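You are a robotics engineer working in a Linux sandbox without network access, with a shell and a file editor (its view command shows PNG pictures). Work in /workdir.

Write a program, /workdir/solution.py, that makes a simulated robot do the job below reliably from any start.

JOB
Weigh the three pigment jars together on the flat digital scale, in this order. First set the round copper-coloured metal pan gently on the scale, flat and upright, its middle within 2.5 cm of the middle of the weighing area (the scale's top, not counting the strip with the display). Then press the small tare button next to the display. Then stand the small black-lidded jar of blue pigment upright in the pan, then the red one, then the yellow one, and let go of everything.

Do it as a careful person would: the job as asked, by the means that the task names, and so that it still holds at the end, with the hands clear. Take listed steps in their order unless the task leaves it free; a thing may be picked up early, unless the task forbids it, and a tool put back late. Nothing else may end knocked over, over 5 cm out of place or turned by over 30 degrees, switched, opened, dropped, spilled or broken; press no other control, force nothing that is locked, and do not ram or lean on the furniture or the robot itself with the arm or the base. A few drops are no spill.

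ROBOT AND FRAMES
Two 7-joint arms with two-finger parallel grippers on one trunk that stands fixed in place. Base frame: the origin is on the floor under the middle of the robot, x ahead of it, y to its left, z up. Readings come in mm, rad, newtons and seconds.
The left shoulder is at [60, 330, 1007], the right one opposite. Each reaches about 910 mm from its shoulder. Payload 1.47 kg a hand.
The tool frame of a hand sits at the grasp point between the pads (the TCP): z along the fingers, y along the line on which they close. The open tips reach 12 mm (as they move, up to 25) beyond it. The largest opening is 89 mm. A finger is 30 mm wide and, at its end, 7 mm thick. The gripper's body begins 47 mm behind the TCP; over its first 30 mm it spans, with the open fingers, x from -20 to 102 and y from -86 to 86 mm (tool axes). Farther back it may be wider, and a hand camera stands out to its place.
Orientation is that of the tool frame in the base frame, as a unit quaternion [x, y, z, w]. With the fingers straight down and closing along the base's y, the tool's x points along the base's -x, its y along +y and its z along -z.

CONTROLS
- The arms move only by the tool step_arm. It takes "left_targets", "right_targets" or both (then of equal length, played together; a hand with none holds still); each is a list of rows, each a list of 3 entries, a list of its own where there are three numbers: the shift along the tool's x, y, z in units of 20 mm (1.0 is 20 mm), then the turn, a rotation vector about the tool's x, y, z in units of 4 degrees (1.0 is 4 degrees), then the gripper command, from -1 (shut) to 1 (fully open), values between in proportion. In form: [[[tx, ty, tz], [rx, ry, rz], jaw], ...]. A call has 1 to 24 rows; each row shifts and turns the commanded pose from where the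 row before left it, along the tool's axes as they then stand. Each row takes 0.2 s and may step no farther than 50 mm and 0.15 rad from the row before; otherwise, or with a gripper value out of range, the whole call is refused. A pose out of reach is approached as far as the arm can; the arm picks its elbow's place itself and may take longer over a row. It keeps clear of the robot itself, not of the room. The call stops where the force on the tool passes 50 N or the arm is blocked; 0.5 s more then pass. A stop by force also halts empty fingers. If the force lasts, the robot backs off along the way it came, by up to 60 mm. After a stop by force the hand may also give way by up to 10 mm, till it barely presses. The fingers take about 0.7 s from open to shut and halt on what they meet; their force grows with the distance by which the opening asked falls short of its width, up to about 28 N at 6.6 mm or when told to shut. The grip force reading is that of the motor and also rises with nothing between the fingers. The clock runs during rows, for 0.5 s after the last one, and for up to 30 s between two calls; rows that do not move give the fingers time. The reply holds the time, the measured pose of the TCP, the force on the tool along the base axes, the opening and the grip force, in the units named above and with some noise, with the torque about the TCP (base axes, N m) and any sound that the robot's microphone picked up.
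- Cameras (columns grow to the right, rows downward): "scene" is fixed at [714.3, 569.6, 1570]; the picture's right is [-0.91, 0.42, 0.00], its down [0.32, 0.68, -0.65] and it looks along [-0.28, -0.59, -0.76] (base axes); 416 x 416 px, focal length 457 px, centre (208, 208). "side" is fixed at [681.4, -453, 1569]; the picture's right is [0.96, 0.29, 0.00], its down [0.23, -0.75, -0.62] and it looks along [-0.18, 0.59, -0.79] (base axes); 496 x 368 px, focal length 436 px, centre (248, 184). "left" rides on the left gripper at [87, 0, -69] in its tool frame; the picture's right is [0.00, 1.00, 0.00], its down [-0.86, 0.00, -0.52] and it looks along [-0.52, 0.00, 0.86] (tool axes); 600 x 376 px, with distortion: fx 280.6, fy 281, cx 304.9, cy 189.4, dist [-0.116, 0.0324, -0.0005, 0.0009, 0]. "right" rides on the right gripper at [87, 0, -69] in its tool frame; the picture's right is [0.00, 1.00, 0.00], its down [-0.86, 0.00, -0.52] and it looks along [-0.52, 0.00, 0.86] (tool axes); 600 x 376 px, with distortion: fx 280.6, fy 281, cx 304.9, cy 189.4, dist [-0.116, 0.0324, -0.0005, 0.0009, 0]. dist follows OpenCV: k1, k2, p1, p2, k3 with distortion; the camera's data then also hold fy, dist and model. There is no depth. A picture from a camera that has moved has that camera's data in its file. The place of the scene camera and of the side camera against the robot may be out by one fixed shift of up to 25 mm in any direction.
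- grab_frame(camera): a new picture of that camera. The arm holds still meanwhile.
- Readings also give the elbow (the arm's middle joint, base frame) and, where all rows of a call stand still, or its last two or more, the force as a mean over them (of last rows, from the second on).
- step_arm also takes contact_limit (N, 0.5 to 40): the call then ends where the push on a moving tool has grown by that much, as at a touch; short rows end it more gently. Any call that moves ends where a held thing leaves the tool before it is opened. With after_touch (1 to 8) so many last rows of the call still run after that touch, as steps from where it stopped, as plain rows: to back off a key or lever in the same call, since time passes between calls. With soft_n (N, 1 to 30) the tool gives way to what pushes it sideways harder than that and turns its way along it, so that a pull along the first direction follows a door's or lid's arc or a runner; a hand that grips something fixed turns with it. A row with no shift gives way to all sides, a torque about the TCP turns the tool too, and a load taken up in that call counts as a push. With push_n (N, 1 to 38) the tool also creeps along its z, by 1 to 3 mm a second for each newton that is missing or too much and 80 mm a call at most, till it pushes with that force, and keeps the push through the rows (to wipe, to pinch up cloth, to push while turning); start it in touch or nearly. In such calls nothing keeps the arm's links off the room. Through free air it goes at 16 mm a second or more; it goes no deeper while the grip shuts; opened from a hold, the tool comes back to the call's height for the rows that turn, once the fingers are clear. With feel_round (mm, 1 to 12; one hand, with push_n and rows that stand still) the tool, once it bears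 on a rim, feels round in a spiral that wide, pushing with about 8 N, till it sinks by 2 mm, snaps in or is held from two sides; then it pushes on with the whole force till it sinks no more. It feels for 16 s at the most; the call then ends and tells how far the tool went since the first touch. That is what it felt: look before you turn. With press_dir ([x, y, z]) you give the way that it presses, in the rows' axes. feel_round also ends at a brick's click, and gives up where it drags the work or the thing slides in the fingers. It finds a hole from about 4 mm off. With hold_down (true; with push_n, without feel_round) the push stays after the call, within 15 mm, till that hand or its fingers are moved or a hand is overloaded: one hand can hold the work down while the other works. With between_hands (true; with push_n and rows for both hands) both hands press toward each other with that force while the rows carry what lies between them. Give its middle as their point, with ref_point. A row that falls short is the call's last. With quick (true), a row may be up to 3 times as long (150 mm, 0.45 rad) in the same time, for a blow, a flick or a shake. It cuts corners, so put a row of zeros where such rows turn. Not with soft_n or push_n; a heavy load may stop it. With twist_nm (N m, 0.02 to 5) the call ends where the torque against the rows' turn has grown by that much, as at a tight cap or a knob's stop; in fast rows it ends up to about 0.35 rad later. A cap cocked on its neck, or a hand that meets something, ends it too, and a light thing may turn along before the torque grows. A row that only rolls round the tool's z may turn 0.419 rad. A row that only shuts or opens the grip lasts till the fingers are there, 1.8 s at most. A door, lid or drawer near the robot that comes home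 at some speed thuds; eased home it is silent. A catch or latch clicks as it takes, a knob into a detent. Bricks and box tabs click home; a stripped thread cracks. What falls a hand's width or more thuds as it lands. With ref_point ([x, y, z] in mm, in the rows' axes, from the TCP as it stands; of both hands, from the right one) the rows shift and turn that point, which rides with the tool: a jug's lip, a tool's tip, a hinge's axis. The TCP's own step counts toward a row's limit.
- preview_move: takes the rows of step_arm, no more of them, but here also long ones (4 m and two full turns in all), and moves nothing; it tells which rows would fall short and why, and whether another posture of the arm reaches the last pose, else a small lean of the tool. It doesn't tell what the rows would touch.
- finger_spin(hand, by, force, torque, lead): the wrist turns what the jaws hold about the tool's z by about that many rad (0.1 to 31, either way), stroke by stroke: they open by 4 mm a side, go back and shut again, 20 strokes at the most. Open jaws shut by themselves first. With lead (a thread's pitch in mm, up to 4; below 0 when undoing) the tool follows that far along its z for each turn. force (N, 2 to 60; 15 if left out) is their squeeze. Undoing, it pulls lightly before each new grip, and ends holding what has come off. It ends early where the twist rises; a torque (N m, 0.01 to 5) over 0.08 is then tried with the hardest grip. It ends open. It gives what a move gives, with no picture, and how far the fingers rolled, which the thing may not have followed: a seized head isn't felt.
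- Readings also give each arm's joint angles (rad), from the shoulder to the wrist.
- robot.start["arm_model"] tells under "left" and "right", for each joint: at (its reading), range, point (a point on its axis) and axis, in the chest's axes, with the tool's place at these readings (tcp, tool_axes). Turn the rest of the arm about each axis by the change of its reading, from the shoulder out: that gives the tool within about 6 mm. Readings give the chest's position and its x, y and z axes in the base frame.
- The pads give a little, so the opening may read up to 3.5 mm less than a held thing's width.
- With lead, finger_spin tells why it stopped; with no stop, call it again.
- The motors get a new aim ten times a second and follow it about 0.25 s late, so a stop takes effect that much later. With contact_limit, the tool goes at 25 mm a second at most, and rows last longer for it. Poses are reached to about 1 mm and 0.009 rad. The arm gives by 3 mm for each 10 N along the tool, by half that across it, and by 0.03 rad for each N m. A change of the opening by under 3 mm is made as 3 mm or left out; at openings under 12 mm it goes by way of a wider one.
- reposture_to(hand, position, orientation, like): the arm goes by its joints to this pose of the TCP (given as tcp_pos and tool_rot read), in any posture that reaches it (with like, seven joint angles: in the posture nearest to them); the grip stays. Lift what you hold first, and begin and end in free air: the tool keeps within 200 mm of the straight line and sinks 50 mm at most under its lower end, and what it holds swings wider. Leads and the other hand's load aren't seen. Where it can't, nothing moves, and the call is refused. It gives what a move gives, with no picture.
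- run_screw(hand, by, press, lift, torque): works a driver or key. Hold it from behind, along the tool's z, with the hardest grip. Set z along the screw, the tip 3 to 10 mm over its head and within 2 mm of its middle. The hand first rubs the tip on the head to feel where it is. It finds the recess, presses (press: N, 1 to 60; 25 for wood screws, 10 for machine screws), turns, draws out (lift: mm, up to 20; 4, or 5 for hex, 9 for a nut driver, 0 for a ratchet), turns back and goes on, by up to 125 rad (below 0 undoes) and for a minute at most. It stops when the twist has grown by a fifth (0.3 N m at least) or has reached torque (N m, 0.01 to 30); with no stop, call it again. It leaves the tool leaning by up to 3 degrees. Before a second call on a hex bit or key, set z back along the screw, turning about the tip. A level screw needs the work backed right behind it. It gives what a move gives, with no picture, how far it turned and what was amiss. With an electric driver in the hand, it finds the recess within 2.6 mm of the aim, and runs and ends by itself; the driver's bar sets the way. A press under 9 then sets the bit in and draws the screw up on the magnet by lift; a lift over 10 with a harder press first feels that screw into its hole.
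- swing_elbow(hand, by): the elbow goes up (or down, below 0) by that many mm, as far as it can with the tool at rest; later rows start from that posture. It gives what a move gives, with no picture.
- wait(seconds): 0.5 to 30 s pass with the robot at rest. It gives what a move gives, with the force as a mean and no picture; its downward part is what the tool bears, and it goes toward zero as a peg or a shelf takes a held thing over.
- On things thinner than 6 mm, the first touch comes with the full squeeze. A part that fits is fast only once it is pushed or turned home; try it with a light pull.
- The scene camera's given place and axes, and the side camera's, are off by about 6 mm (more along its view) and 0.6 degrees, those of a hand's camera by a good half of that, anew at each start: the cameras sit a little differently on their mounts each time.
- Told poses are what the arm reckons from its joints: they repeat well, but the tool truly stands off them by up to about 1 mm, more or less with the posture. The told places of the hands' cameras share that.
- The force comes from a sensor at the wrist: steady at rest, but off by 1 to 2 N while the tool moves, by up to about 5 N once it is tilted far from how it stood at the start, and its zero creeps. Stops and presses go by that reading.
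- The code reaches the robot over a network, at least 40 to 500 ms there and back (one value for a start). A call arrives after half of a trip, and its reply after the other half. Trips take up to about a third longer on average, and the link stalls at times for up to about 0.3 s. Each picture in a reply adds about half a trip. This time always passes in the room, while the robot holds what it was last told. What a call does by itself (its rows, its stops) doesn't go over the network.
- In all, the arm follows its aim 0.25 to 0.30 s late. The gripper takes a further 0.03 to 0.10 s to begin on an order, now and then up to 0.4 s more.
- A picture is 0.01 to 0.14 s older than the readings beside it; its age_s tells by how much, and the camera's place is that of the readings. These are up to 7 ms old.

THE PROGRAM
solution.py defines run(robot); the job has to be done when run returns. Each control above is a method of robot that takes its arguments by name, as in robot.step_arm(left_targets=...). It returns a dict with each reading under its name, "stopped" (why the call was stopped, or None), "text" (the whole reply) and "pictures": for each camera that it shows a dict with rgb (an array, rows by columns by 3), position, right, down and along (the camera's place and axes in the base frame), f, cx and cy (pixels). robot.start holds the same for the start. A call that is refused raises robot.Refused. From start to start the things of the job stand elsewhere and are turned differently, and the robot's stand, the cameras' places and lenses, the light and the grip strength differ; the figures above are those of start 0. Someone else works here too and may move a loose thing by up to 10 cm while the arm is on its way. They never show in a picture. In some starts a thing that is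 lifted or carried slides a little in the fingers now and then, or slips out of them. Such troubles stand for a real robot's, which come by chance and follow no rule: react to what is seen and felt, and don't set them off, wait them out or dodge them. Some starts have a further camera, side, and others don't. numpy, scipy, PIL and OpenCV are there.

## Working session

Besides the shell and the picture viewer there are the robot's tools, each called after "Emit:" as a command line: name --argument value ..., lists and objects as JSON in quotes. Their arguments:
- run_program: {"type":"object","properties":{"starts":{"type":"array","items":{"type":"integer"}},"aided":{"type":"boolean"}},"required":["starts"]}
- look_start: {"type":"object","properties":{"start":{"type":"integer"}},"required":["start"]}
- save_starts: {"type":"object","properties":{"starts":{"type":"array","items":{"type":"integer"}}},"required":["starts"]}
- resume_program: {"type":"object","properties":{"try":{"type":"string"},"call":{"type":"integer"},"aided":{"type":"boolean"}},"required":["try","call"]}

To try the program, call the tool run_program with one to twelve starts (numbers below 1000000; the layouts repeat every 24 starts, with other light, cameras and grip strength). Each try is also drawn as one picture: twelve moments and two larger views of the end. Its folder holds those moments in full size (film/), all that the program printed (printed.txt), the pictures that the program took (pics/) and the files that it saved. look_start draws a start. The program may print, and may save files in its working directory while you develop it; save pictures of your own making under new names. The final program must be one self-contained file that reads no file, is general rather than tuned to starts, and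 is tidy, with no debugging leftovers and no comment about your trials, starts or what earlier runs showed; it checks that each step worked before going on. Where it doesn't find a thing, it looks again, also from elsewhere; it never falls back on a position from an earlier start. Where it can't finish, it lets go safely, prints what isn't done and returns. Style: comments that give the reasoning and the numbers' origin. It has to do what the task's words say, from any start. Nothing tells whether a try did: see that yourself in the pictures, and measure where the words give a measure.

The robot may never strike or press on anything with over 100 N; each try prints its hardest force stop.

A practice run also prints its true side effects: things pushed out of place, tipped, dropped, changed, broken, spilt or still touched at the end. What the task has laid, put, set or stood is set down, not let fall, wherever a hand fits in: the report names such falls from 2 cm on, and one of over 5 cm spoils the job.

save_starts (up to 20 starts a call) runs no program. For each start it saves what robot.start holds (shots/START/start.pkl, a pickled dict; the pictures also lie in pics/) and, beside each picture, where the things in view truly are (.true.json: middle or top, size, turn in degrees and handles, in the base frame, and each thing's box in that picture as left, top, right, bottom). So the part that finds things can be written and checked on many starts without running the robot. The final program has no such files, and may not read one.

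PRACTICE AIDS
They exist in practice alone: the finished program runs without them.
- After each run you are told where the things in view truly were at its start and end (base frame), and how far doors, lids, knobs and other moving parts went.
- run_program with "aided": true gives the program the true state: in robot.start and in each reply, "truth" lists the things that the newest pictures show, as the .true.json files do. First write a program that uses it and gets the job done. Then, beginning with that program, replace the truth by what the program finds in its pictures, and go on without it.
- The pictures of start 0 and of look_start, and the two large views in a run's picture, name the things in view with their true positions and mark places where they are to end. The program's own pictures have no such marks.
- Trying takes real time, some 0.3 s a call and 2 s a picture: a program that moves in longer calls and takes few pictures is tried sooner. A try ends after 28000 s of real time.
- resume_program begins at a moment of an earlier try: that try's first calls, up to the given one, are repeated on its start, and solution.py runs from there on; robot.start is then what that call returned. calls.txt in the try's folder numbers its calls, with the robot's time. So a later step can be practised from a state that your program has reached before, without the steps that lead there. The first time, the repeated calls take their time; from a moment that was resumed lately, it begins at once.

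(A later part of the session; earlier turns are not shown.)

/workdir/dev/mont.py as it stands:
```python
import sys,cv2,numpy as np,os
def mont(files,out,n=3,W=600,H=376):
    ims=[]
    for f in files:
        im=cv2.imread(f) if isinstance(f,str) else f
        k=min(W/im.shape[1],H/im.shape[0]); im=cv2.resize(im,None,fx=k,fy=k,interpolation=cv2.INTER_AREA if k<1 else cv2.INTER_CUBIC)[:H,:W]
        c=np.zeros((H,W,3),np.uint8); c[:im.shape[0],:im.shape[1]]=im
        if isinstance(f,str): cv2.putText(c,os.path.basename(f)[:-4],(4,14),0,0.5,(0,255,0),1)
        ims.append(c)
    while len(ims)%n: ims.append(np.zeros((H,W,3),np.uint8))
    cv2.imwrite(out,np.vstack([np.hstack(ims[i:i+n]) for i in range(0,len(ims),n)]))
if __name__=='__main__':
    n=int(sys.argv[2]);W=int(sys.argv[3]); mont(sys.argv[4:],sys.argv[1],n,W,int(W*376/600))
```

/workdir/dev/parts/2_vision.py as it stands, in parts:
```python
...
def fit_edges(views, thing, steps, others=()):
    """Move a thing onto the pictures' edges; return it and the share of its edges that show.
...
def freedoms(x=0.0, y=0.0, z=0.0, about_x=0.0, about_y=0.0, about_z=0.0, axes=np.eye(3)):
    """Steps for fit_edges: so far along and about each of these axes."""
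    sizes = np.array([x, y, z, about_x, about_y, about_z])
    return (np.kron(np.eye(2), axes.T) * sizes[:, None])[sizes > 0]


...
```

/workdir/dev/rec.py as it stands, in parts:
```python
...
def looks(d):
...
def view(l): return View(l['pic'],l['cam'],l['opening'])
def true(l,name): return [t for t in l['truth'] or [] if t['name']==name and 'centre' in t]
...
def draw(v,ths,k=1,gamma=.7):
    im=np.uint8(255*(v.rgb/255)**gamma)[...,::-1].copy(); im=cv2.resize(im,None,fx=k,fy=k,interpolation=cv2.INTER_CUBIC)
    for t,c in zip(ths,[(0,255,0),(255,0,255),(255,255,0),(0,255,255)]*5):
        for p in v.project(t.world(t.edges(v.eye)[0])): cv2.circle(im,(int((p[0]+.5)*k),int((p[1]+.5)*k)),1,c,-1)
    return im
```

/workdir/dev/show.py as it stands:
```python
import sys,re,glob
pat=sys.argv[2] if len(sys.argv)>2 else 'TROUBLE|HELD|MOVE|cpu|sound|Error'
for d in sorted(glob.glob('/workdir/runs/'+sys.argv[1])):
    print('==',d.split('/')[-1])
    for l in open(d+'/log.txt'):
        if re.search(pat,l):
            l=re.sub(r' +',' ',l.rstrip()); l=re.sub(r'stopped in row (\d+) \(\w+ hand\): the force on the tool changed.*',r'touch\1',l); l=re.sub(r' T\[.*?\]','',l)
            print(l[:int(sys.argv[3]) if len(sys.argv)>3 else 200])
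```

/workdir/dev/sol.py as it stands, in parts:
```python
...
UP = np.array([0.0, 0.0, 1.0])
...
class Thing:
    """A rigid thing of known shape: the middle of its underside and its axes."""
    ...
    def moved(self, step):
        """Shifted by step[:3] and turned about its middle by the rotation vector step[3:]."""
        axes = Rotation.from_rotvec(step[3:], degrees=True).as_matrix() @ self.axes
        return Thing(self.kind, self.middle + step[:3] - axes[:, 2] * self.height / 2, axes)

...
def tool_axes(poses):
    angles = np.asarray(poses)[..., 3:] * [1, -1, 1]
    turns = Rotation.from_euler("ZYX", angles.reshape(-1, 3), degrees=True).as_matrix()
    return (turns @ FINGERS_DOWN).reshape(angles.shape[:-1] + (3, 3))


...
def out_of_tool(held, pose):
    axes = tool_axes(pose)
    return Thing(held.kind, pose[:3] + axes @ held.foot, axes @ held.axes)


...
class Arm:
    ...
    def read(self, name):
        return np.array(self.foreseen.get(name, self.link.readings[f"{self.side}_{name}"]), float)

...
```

```bash
cd /workdir/dev; python3 show.py '012_start17' '.' 190 | sed 's/ q\[.*\]//' | awk '/MOVE pan/{c++} c>=1' | grep -v 'step . n[0-9]* .* 1[01][0-9][0-9]\.' | head -60
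```

```text
 MOVE pan cost 0.41 right grasp [308.9 -35.5 822. 10. 0. -8. ] spot [ 667.4 -158.4 798. ]
 WAY n17 strain 0.00 armroom 169 zmax 1149
 #26 t64 step r n23 [306.4 -35.6 888.8 10.1 0.1 -8. ] F[-0.3 -0.6 0.1] gap 39.6
 ELBOW err 3 z 1304 dz 1
 FIT pan n2 #27 sup 0.94 at [ 325.8 -120.7 780. ] shift [ 2.1 -1.5 0. ] lean 0.0 err [ 0.8 -1.7 0. ] tilt 0
 #28 t68 step r n16 8 [310.6 -36.8 822.4 10. 0.1 -7.8] F[-0.5 -0.7 -0.1] gap 39.6
 FIT pan n2 #29 sup 0.97 at [ 324.2 -121.2 780. ] shift [-1.6 -0.5 0. ] lean 0.0 err [-0.8 -2.2 0. ] tilt 0
 #30 t70 wait r n0 [310.6 -36.7 822.5 10. 0.1 -7.8] F[-0.5 0. 0.3] gap 39.6
 #31 t71 step r n2 [310.4 -35.7 822.2 10. -0.4 -6.8] F[-0.6 -0.4 0.1] gap 7.1
 #32 t74 step r n6 [310.6 -36.1 844.1 10. -0.1 -8. ] F[-0.8 -0.1 -8.7] gap 7.1
 #33 t75 wait r n0 [310.6 -35.8 844.2 10. -0. -8.1] F[-0.2 -0.5 -8.5] gap 7.1
 WAY n18 strain 0.00 armroom 110 zmax 898
 HELD off(tool) [ -4. -15. 50.] 17
 #34 t80 step r n20 [654.4 -71.6 896.6 10.1 -0.3 -6.5] F[-0.3 -0.6 -6.8] gap 10.4
 FIT pan n4 #35 sup 0.44 at [ 663.6 -156.5 852.2] shift [-2.9 -0.1 -2. ] lean 3.9 err [ 2.5 -8.1 49.1] tilt 17
 #36 t83 step r n2 [653.1 -74.9 895.9 10.1 -0.6 -6.9] F[-0.3 0. -6.4] gap 10.9
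 HELD off(tool) [ 1. -2. 30.] 0
 #37 t86 step r n11 12.0 [654.1 -72.5 852. 9.9 -0.5 -6.7] F[-1.5 -0.4 -3.5] gap 7.1
 #38 t88 step r n24 12.0 [653.9 -72.6 852. 9.8 -0.6 -6.9] F[-1.2 -0.5 -3.2] gap 7.1 touch7
 #39 t90 step r n2 [653.9 -72.6 852. 9.8 -0.6 -6.9] F[-0.4 -0.4 0.3] gap 40.0
 #40 t92 step r n7 [652.4 -73.4 905. 9.7 -0.3 -6.5] F[-0.7 -0.4 -0.1] gap 40.0
 TRUTH warmer pan [669.0, -159.0, 810.0] 0
 FIT pan n2 #41 sup 0.24 at [ 677.5 -159.5 798. ] shift [10.1 -1.1 0. ] lean 0.0 err [ 8.5 -0.5 18. ] tilt 0
 TROUBLE the pan is not where it was expected
 TROUBLE the scale is not to be seen
 STOCK #63 table 780.0 brushes 6
 tin [348.7 195.5 780. ] lean 0 err [-1.3 -1.5 0.5] tilt 0
 pan [ 668.9 -159. 780. ] lean 0 err [-0.1 -0. 0. ] tilt 0
 TROUBLE the scale is not to be seen
 STOCK #83 table 780.0 brushes 10
 tin [348.4 195.4 780. ] lean 0 err [-1.6 -1.6 0.5] tilt 0
 pan [ 668.6 -159.6 780. ] lean 0 err [-0.4 -0.6 0. ] tilt 0
 TROUBLE the scale is not to be seen
 STOCK #103 table 780.0 brushes 9
 tin [348.1 195.1 780. ] lean 0 err [-1.9 -1.9 0.5] tilt 0
 pan [ 668.8 -159.4 780. ] lean 0 err [-0.2 -0.4 0. ] tilt 0
 TROUBLE the scale is not to be seen
 STOCK #123 table 780.0 brushes 8
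 tin [348.4 196. 780. ] lean 0 err [-1.6 -1. 0.5] tilt 0
 pan [ 668.9 -159.4 780. ] lean 0 err [-0.1 -0.4 0. ] tilt 0
 TROUBLE the scale is not to be seen
 STOCK #143 table 780.0 brushes 4
 tin [348.7 195.5 780. ] lean 0 err [-1.3 -1.5 0.5] tilt 0
 pan [ 668.7 -159.5 780. ] lean 0 err [-0.3 -0.5 0. ] tilt 0
 TROUBLE the scale is not to be seen
 STOCK #163 table 780.0 brushes 10
 tin [348.6 195.2 780. ] lean 0 err [-1.4 -1.8 0.5] tilt 0
 pan [ 668.3 -159.4 780. ] lean 0 err [-0.7 -0.4 0. ] tilt 0
 TROUBLE the scale is not to be seen
 STOCK #183 table 780.0 brushes 9
 tin [348.8 195.3 780. ] lean 0 err [-1.2 -1.7 0.5] tilt 0
 pan [ 668.6 -159.8 780. ] lean 0 err [-0.4 -0.8 0. ] tilt 0
 TROUBLE the scale is not to be seen
 STOCK #203 table 780.0 brushes 8
 tin [348.7 195.2 780. ] lean 0 err [-1.3 -1.8 0.5] tilt 0
 pan [ 668.8 -159.5 780. ] lean 0 err [-0.2 -0.5 0. ] tilt 0
 TROUBLE the scale is not to be seen
 STOCK #223 table 780.0 brushes 5
 tin [348.7 196.3 780. ] lean 0 err [-1.3 -0.7 0.5] tilt 0
 pan [ 668.8 -159. 780. ] lean 0 err [-0.2 -0. 0. ] tilt 0
```

View /workdir/runs/012_start17/film.png

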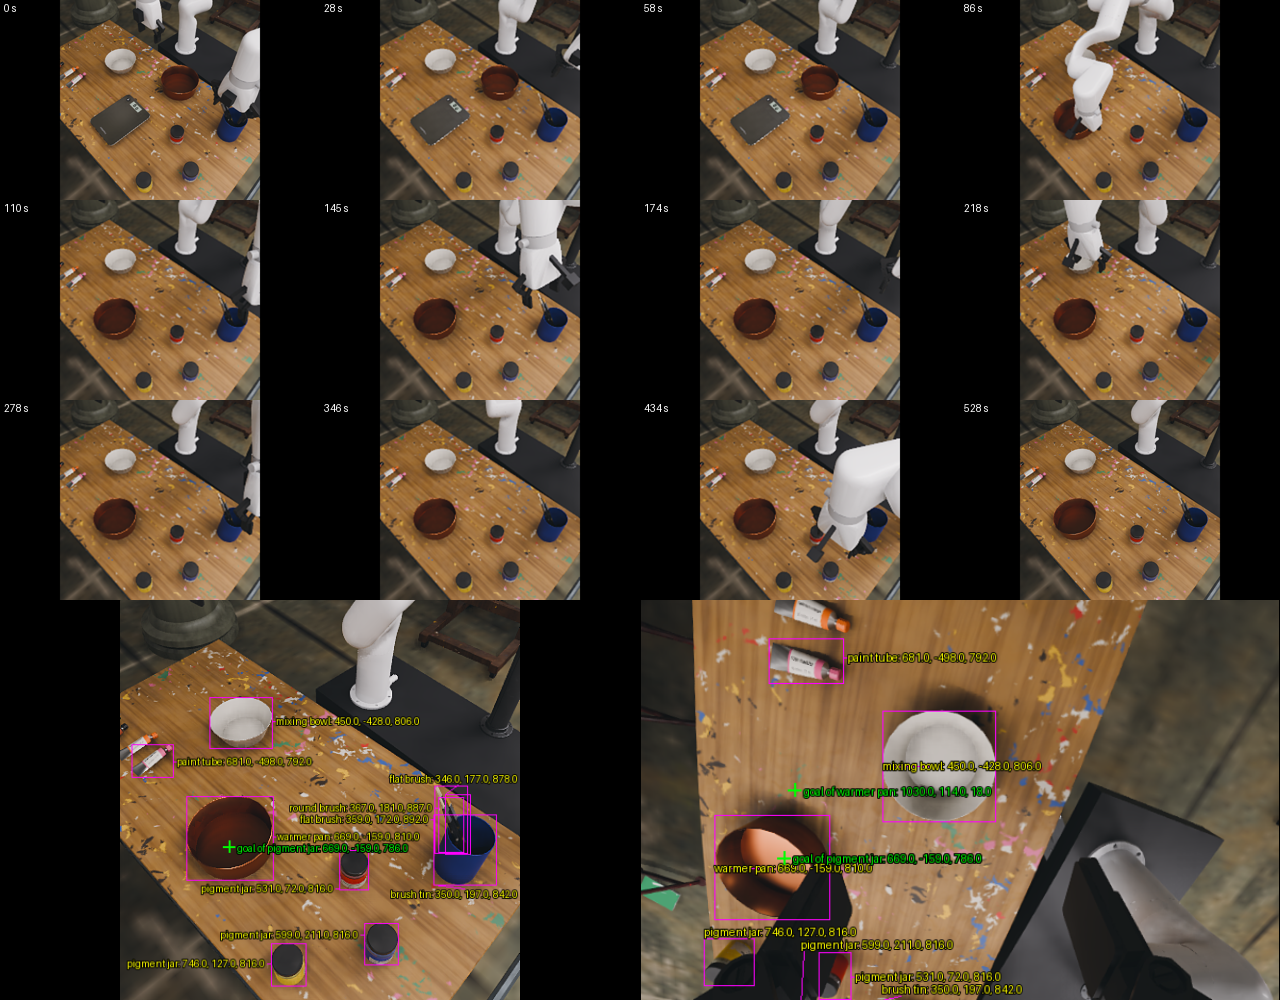

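```bash
cd /workdir/dev; python3 show.py '01[02]*' 'HELD|sound' 150 | grep -B1 -v '^==' | grep -v '^--'; python3 - <<'E'
import glob,re
for d in sorted(glob.glob('/workdir/runs/012*')):
    L=open(d+'/log.txt').read().splitlines(); o=[]
    for l in L:
        m=re.match(r'  #\d+ t\d+ (\w+) .* F\[(.*?)\] T\[(.*?)\] gap (\S+)',l)
        if m and 3<float(m.group(4))<20:
            F=list(map(float,m.group(2).split())); T=list(map(float,m.group(3).split()))
            o.append(f'{m.group(4)}/{F[2]:.1f}/{(T[0]**2+T[1]**2)**.5:.0f}')
    print(d[-7:],' '.join(o))
E
grep -E '#3[2-8] ' ../runs/012_start17/log.txt | sed 's/ \+/ /g; s/q\[.*\]//' | cut -c1-200; sed -n '30,38p' ../runs/012_start17/calls.txt | cut -c1-200
```

```text
== 010_start10
 HELD off(tool) [-6. 1. -2.] 2
 HELD off(tool) [-0. -0. -0.] 1
== 010_start14
 HELD off(tool) [ 3. -3. -2.] 2
 HELD off(tool) [ 1. -2. 1.] 1
== 010_start21
 HELD off(tool) [ 8. -0. -1.] 2
 HELD off(tool) [1. 0. 1.] 1
== 010_start22
 HELD off(tool) [-7. 1. -2.] 2
 HELD off(tool) [-7. 1. 3.] 1
 HELD off(tool) [ 2. 2. -1.] 0
 HELD off(tool) [1. 3. 1.] 0
 HELD off(tool) [-1. 1. 4.] 0
== 010_start23
 HELD off(tool) [0. 1. 3.] 1
 HELD off(tool) [3. 1. 0.] 0
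== 010_start4
 HELD off(tool) [ 5. -1. -3.] 3
 HELD off(tool) [-3. 1. -2.] 3
 HELD off(tool) [-0. 1. 7.] 0
== 010_start7
 HELD off(tool) [ 5. 1. -2.] 2
 HELD off(tool) [-1. 1. -0.] 1
== 010_start8
 HELD off(tool) [-7. 0. -2.] 2
 HELD off(tool) [-6. 1. 4.] 1
 HELD off(tool) [-4. 2. 1.] 1
== 012_start11
 HELD off(tool) [ 3. 2. -0.] 0
 HELD off(tool) [ 3. -0. -0.] 0
== 012_start14
 HELD off(tool) [ 3. -2. -3.] 2
 HELD off(tool) [ 1. -1. -0.] 1
== 012_start15
 HELD off(tool) [-3. -1. -3.] 1
 HELD off(tool) [-4. -1. 2.] 1
== 012_start16
 HELD off(tool) [ 5. 0. -2.] 2
 HELD off(tool) [ 2. 1. -1.] 2
 HELD off(tool) [ 3. -1. -1.] 0
 HELD off(tool) [ 4. -0. 23.] 0
 HELD off(tool) [ 3. -0. 0.] 0
== 012_start17
 HELD off(tool) [ -4. -15. 50.] 17
 HELD off(tool) [ 1. -2. 30.] 0
== 012_start18
 HELD off(tool) [-3. -2. 1.] 0
 HELD off(tool) [ 3. -0. 1.] 0
== 012_start19
 HELD off(tool) [ 1. -2. -3.] 1
 HELD off(tool) [ 2. -1. 1.] 1
 HELD off(tool) [-18. 1. 21.] 1
== 012_start20
 HELD off(tool) [ 4. -3. -2.] 3
 HELD off(tool) [ 5. 0. -1.] 0
== 012_start21
 HELD off(tool) [ 6. 2. -2.] 2
 HELD off(tool) [-0. 2. 0.] 1
 HELD off(tool) [3. 1. 0.] 0
== 012_start22
 HELD off(tool) [-6. 1. -2.] 2
 HELD off(tool) [ 2. 2. -5.] 1
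 HELD off(tool) [ 3. 1. -0.] 0
== 012_start9
 HELD off(tool) [-9. 2. -1.] 2
 HELD off(tool) [-3. 2. 0.] 2
 HELD off(tool) [1. 3. 0.] 0
start11 6.8/0.2/84 6.8/-8.8/75 6.8/-8.5/82 6.8/-8.6/76 6.8/-9.0/74 6.8/-8.8/75 6.8/-8.4/79 6.8/-5.8/68
start12 7.6/1.6/77 7.2/-8.6/78 7.2/-8.9/80 7.2/-9.0/78 7.2/-8.8/77 7.2/-8.7/78 7.2/-5.2/78
start14 7.5/0.8/75 7.2/-9.0/78 7.2/-9.1/75 7.2/-9.1/75 7.2/-9.1/75 7.2/-9.0/76 7.2/-6.0/75
start15 3.2/-8.6/75 3.2/-9.0/78 3.2/-8.7/74 3.2/-8.5/79
start16 6.7/0.0/71 6.7/-9.3/73 6.7/-9.1/73 6.7/-9.1/74 6.7/-9.0/76 6.7/-9.1/73 6.5/-5.5/25
start17 7.1/0.1/85 7.1/-8.7/76 7.1/-8.5/83 10.4/-6.8/35 10.9/-6.4/40 7.1/-3.5/39 7.1/-3.2/35
start18 7.5/0.4/79 7.3/-8.8/75 7.3/-8.9/73 7.3/-8.6/78 7.3/-8.6/78 7.3/-8.5/80 7.3/-5.5/72
start19 7.6/0.5/83 7.3/-8.4/78 7.3/-8.5/81 7.3/-8.3/78 7.3/-8.1/77 7.3/-8.1/84 7.3/-5.6/80
start20 7.6/0.0/73 7.1/-8.8/69 7.1/-8.8/70 7.1/-9.2/72 7.1/-8.9/73 7.1/-8.9/78 7.1/-6.1/76
start21 5.6/0.4/77 5.6/-8.5/72 5.6/-8.9/78 5.6/-8.5/80 5.6/-8.5/73 5.6/-8.7/77 5.6/-5.8/23
start22 3.2/-8.7/75 3.2/-8.7/75 3.2/-8.6/78 3.2/-8.7/77 3.2/-8.5/71
_start9 3.5/-0.1/71 3.5/-9.0/76 3.5/-8.8/73 3.5/-8.6/77 3.5/-8.9/81 3.5/-8.7/75 3.5/-5.3/70
 #32 t74 step r n6 [310.6 -36.1 844.1 10. -0.1 -8. ] F[-0.8 -0.1 -8.7] T[76. 3. 0.] gap 7.1  
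 #33 t75 wait r n0 [310.6 -35.8 844.2 10. -0. -8.1] F[-0.2 -0.5 -8.5] T[82. 10. 0.] gap 7.1  
 #34 t80 step r n20 [654.4 -71.6 896.6 10.1 -0.3 -6.5] F[-0.3 -0.6 -6.8] T[35. -3. -2.] gap 10.4  
 FIT pan n4 #35 sup 0.44 at [ 663.6 -156.5 852.2] shift [-2.9 -0.1 -2. ] lean 3.9 err [ 2.5 -8.1 49.1] tilt 17
 #36 t83 step r n2 [653.1 -74.9 895.9 10.1 -0.6 -6.9] F[-0.3 0. -6.4] T[40. -5. 2.] gap 10.9  
 #37 t86 step r n11 12.0 [654.1 -72.5 852. 9.9 -0.5 -6.7] F[-1.5 -0.4 -3.5] T[ 34. -20. -9.] gap 7.1  
 #38 t88 step r n24 12.0 [653.9 -72.6 852. 9.8 -0.6 -6.9] F[-1.2 -0.5 -3.2] T[ 34. -10. -7.] gap 7.1  stopped in row 7 (right hand): the force on the tool changed by as much as was asked; the commande
30 69.8 s wait
31 71.4 s step_arm
32 73.5 s step_arm
33 74.8 s wait
34 80.5 s step_arm
35 80.8 s grab_frame
36 82.9 s step_arm
37 85.9 s step_arm
38 88.0 s step_arm
```

```bash
cd /workdir/dev; for s in 18 19 9; do grep -B3 'no free way' ../runs/012_start$s/log.txt | sed 's/ \+/ /g; s/F\[.*gap//' | cut -c1-170|tail -4; done; python3 show.py '012*' 'MOVE|plan:|TROUBLE .*expected|TRUTH pig.*816' 110 | grep -v '^ MOVE pan' | head -90
```

```text
 #144 t314 step l n2 [ 430. 470.5 1150.5 70. 10.1 0.1]  70.5 q[ 0.3 -0.4 -0.5 1.9 -0.3 1.5 1.1] 
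 ELBOW err 4 z 1296 dz 0
 #145 t316 step r n2 [ 431.3 -470.9 1149.6 -69.8 10. -0.1]  88.9 q[-1.4 -0.6 0.8 1.9 0.3 1.5 0.6] 
 TROUBLE the right arm has no free way
 TRUTH pigment jar [735.0, -88.0, 840.0] 0
 FIT yellow n2 #155 sup 0.71 at [734. -88.2 803.6] shift [-10. -3.7 0. ] lean 0.0 err [-1. -0.2 -0.4] tilt 0
 #156 t336 step r n2 [744.7 -84.7 918.1 20. 19.8 0.4]  88.8 q[-2.2 -0.9 2.2 1.3 0.8 1. -0.4] 
 TROUBLE the right arm has no free way
 TRUTH pigment jar [701.0, -25.0, 840.0] 0
 FIT yellow n2 #133 sup 0.85 at [699.4 -23.6 804. ] shift [0.1 0.3 0. ] lean 0.0 err [-1.6 1.4 -0. ] tilt 0
 #134 t280 step r n2 [698.9 -24. 919.4 30.1 19.9 -0.4]  88.9 q[ 0.1 0.7 0.4 1.4 -0.3 0.8 0.1] 
 TROUBLE the right arm has no free way
== 012_start11
 MOVE blue cost 0.64 right grasp [543.9 -9.7 829.7 10. 0. 0. ] spot [ 711.7 -199.6 803.7]
 MOVE red cost 1.88 left grasp [ 532.5 227.3 829.7 -110. 10. 0. ] spot [ 426. -262. 779.7]
 TRUTH pigment jar [427.0, -263.0, 816.0] 0
 MOVE red cost 0.56 right grasp [ 426. -261.9 829.7 70. 0. 0. ] spot [ 656.9 -244.9 803.7]
 MOVE yellow cost 2.38 left grasp [690.8 141.9 829.7 -70. 20. 0. ] spot [ 646.6 -172.6 803.7]
== 012_start12
 MOVE blue cost 1.25 right grasp [340.8 72.8 829.6 0. 20. 0. ] spot [ 782. -144.4 803.6]
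 MOVE red cost 3.74 left grasp [ 577.2 233. 829.6 -120. 20. 0. ] spot [426. 26. 779.6]
 TRUTH pigment jar [426.0, 26.0, 816.0] 0
 MOVE red cost 1.18 right grasp [427.6 25. 829.6 120. 10. 0. ] spot [ 728.5 -193.1 803.6]
 MOVE yellow cost 1.59 right grasp [679.7 45.6 829.6 30. 10. 0. ] spot [ 712.3 -124. 803.6]
== 012_start14
 MOVE blue cost 1.51 right grasp [316. 89.2 828.9 -20. 20. 0. ] spot [ 755. -139.8 802.9]
 MOVE red cost 1.42 right grasp [695.1 20.3 828.9 70. 20. 0. ] spot [ 703.1 -190.4 802.9]
 MOVE yellow cost 1.91 left grasp [577.8 237.7 828.9 -30. 0. 0. ] spot [504. 17. 778.9]
 TRUTH pigment jar [506.0, 16.0, 816.0] 0
 MOVE yellow cost 0.69 right grasp [504.7 17.5 828.9 -50. 0. 0. ] spot [ 687. -119. 802.9]
== 012_start15
 MOVE blue cost 0.94 right grasp [597.3 91. 829.4 80. 10. 0. ] spot [ 706.3 -170. 803.4]
 MOVE red cost 0.61 right grasp [622.1 6.2 829.4 70. 0. 0. ] spot [ 653.9 -218.8 803.4]
 TRUTH pigment jar [665.0, 90.0, 816.0] 0
 TROUBLE the red jar is not where it was expected
 MOVE red cost 1.41 right grasp [664.8 89.4 829.4 60. 20. 0. ] spot [ 653.9 -217.4 803.4]
 MOVE yellow cost 2.19 left grasp [ 565.2 193.8 829.4 -110. 20. 0. ] spot [ 636.6 -149.8 803.4]
== 012_start16
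 MOVE blue cost 1.26 right grasp [503.4 183.1 828.9 100. 10. 0. ] spot [695.8 -96.6 802.9]
 MOVE red cost 1.18 right grasp [562.3 91.9 828.9 -30. 10. 0. ] spot [666.3 -29.2 802.9]
 MOVE yellow cost 2.51 left grasp [656.1 321.7 828.9 -10. 0. 0. ] spot [321. 167. 778.9]
 TRUTH pigment jar [324.0, 166.0, 816.0] 0
 MOVE yellow cost 1.45 right grasp [322.9 166.1 828.9 -10. 20. 0. ] spot [733. -34.5 802.9]
== 012_start17
 TROUBLE the pan is not where it was expected
== 012_start18
 MOVE blue cost 2.02 right grasp [365.3 208.1 830.3 120. 10. 0. ] spot [664.1 -42.2 804.3]
 TRUTH pigment jar [290.0, 248.0, 816.0] 0
 TROUBLE the blue jar is not where it was expected
 MOVE blue cost 1.51 right grasp [ 290.6 248.9 830.3 -110. 0. 0. ] spot [629.9 -20.1 804.3]
 MOVE red cost 1.05 left grasp [ 629.4 185.3 830.3 -110. 0. 0. ] spot [665.1 45.7 804.3]
 MOVE yellow cost 1.13 left grasp [681.1 421.7 830.3 -30. 20. 0. ] spot [701.3 -18.6 804.3]
== 012_start19
 TROUBLE the pan is not where it was expected
 MOVE blue cost 2.09 left grasp [ 579.3 278.8 829.6 -130. 20. 0. ] spot [676.5 -75.1 803.6]
 MOVE red cost 1.05 right grasp [556.6 129.4 829.6 80. 10. 0. ] spot [ 697.7 -139.8 803.6]
 MOVE yellow cost 2.76 left grasp [754.4 154.7 829.6 -10. 10. 0. ] spot [483. 44. 779.6]
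 TRUTH pigment jar [484.0, 44.0, 816.0] 0
 MOVE yellow cost 1.31 right grasp [482.7 44.6 829.6 0. 20. 0. ] spot [744.7 -84.4 803.6]
== 012_start20
 TROUBLE the pan is not where it was expected
 MOVE blue cost 0.72 right grasp [374.3 42.4 829.3 20. 10. 0. ] spot [711.1 -88.8 803.3]
 MOVE red cost 0.90 right grasp [506.4 107.8 829.3 80. 0. 0. ] spot [ 663.3 -143.3 803.3]
 MOVE yellow cost 1.23 left grasp [634.8 226.8 829.3 -60. 10. 0. ] spot [637.3 -77.9 803.3]
== 012_start21
 MOVE blue cost 1.45 right grasp [662.2 121.6 828.9 50. 20. 0. ] spot [ 742.9 -142.1 802.9]
 MOVE red cost 2.36 left grasp [814.3 83.3 828.9 -30. 30. 0. ] spot [ 459. -223. 778.9]
 TRUTH pigment jar [460.0, -223.0, 816.0] 0
 MOVE red cost 0.64 right grasp [ 459.1 -223.9 828.9 70. 0. 0. ] spot [ 691.3 -192. 802.9]
 MOVE yellow cost 1.80 left grasp [745.6 196.9 828.9 -40. 20. 0. ] spot [ 673.7 -122.5 802.9]
== 012_start22
 MOVE blue cost 3.21 right grasp [381.9 -91.6 829.4 90. 50. 0. ] spot [ 501. -133. 779.4]
 TRUTH pigment jar [502.0, -134.0, 816.0] 0
 MOVE blue cost 0.74 right grasp [ 500.8 -134.7 829.4 60. 0. 0. ] spot [ 700.5 -330.1 803.4]
 MOVE red cost 0.90 right grasp [ 641.6 -144.6 829.4 -20. 10. 0. ] spot [ 758.9 -285.4 803.4]
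 TRUTH pigment jar [603.0, -76.0, 816.0] 0
 TROUBLE the red jar is not where it was expected
 MOVE red cost 0.73 right grasp [601.7 -74.1 829.4 -60. 0. 0. ] spot [ 698.7 -255.9 803.4]
 MOVE yellow cost 2.51 right grasp [525.7 114.5 829.4 120. 10. 0. ] spot [ 759.6 -289.3 803.4]
== 012_start9
 MOVE blue cost 0.78 right grasp [507.9 115.7 830. 80. 0. 0. ] spot [661.6 -86.7 804. ]
 MOVE red cost 0.99 left grasp [747.3 200.4 830. -30. 10. 0. ] spot [631. -18.1 804. ]
 TRUTH pigment jar [775.0, 146.0, 816.0] 0
 TROUBLE the red jar is not where it was expected
 MOVE red cost 1.79 left grasp [774. 144.7 830. -20. 20. 0. ] spot [630.8 -21.8 804. ]
 MOVE yellow cost 1.41 right grasp [640.5 110.4 830. 70. 20. 0. ] spot [698.2 -25.6 804. ]
```

```bash
cd /workdir/dev; cat > t11.py <<'E'
from rec import *
ims=[]
for d in sorted(glob.glob('/workdir/runs/012*')):
  L,table=looks(d)
  for n,l in L.items():
    if l['held'] and l['held'][0]!='pan':
      pose=l['pose']; jar=out_of_tool(Thing(*l['held']),pose); v=view(l); x,y,z=tool_axes(pose).T
      T=true(l,'pigment jar'); t=min(T,key=lambda t:np.linalg.norm(t['centre']-jar.middle))
      steps=freedoms(6,0,6,about_y=3,axes=tool_axes(pose))
      F=[fit_edges([v],jar.moved(np.r_[s*dd,0,0,0]),steps) for s,dd in [(0,z)]+list(product((12,24,36),(z,-UP)))]
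      F.sort(key=lambda f:-f[1]); b=F[0]; o=[f for f in F if np.linalg.norm(f[0].middle-b[0].middle)>4]
      print(d[-7:],n,jar.kind[0],f'tilt {pose[4]:.0f} slid',np.round(t['centre']-jar.middle),f'sup {b[1]:.2f} err',np.round(b[0].middle-t['centre']),f'lean {b[0].lean:.0f}',f'next {o[0][1]:.2f}' if o else '')
      if np.linalg.norm(t['centre']-jar.middle)>10 or len(ims)<2: ims.append(draw(v,[b[0]]))
mont(ims[:4],'a.png',2)
E
OMP_NUM_THREADS=1 python3 t11.py
```

```text
start11 65 b tilt -0 slid [2. 1. 1.] sup 0.88 err [-1. -1. -0.] lean 1 next 0.62
start11 103 r tilt -0 slid [0. 1. 0.] sup 0.99 err [ 0. -1. -1.] lean 0 next 0.54
start11 121 y tilt 20 slid [ 0. -0.  1.] sup 0.75 err [ 1. -1. -9.] lean 5 next 0.68
start12 65 b tilt 20 slid [2. 1. 1.] sup 0.85 err [-2. -1. -0.] lean 1 next 0.72
start12 106 r tilt 10 slid [1. 1. 0.] sup 0.98 err [-1. -1.  1.] lean 1 next 0.73
start12 123 y tilt 10 slid [ 1. -1. -0.] sup 0.87 err [-1.  1.  1.] lean 1 next 0.73
start14 65 b tilt 20 slid [-0.  1.  1.] sup 0.80 err [ 2. -0.  1.] lean 4 next 0.72
start14 82 r tilt 20 slid [-0.  1.  1.] sup 0.87 err [ 1. -1. -7.] lean 2 next 0.73
start14 117 y tilt -0 slid [-1. -0.  1.] sup 0.77 err [ 2. -1.  0.] lean 0 next 0.64
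start15 64 b tilt 11 slid [-0.  1.  0.] sup 0.93 err [ 0. -1. -1.] lean 1 next 0.65
start15 108 r tilt 20 slid [0. 0. 0.] sup 0.76 err [-0. -1.  1.] lean 8 next 0.73
start15 127 y tilt 20 slid [-1.  0. -0.] sup 0.85 err [ 2. -2.  1.] lean 4 next 0.70
start16 65 b tilt 10 slid [1. 2. 0.] sup 0.88 err [-1. -1.  1.] lean 1 next 0.72
start16 82 r tilt 10 slid [ 3. -1.  1.] sup 0.65 err [-10.   5. -29.] lean 1 next 0.58
start16 119 y tilt 20 slid [3. 1. 1.] sup 0.81 err [-2. -0.  0.] lean 1 next 0.70
start18 98 b tilt -0 slid [-2. -2. -0.] sup 0.56 err [2. 2. 0.] lean 0 next 0.54
start18 117 r tilt -0 slid [-0. -0. -1.] sup 0.89 err [ 0. -0.  1.] lean 1 next 0.69
start18 135 y tilt 20 slid [-0.  0. -1.] sup 0.83 err [ 2. -2.  3.] lean 4 next 0.68
start19 92 b tilt 20 slid [ 1.  1. -1.] sup 0.73 err [-1. -1.  1.] lean 1 next 0.67
start19 112 r tilt 10 slid [-0.  1.  0.] sup 0.79 err [ 0.  0. -6.] lean 4 next 0.73
start19 150 y tilt 20 slid [ -9.  -3. -26.] sup 0.90 err [3. 1. 5.] lean 4 next 0.63
start20 89 b tilt 10 slid [ 0. -0.  1.] sup 0.57 err [-1. -0. -8.] lean 4 next 0.55
start20 107 r tilt 0 slid [-0. -0.  1.] sup 0.94 err [1. 2. 5.] lean 2 next 0.87
start20 125 y tilt 10 slid [ 1. -0.  0.] sup 1.00 err [ 2. -3.  3.] lean 6 next 0.67
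start21 64 b tilt 20 slid [ 1. -0.  1.] sup 0.86 err [2. 1. 1.] lean 4 next 0.67
start21 103 r tilt -0 slid [1. 2. 2.] sup 0.71 err [-1. -0. -1.] lean 1 next 0.60
start21 122 y tilt 20 slid [ 0. -0.  2.] sup 0.74 err [ -1.   1. -16.] lean 2 next 0.70
start22 80 b tilt 0 slid [1. 0. 0.] sup 1.00 err [0. 2. 3.] lean 1 next 0.56
start22 121 r tilt -0 slid [ 0. -1.  0.] sup 0.60 err [-0.  2. -7.] lean 5 next 0.58
start22 141 y tilt 10 slid [ 1. -1.  1.] sup 0.79 err [ 0.  1. -6.] lean 4 next 0.77
_start9 65 b tilt 0 slid [ 0. -1. -1.] sup 0.96 err [-0.  3.  3.] lean 1 next 0.62
_start9 109 r tilt 20 slid [1. 0. 1.] sup 0.52 err [ -5.   2. -26.] lean 0 next 0.49
_start9 127 y tilt 20 slid [ 1. -1.  0.] sup 0.91 err [-1.  1. -6.] lean 3 next 0.82
```

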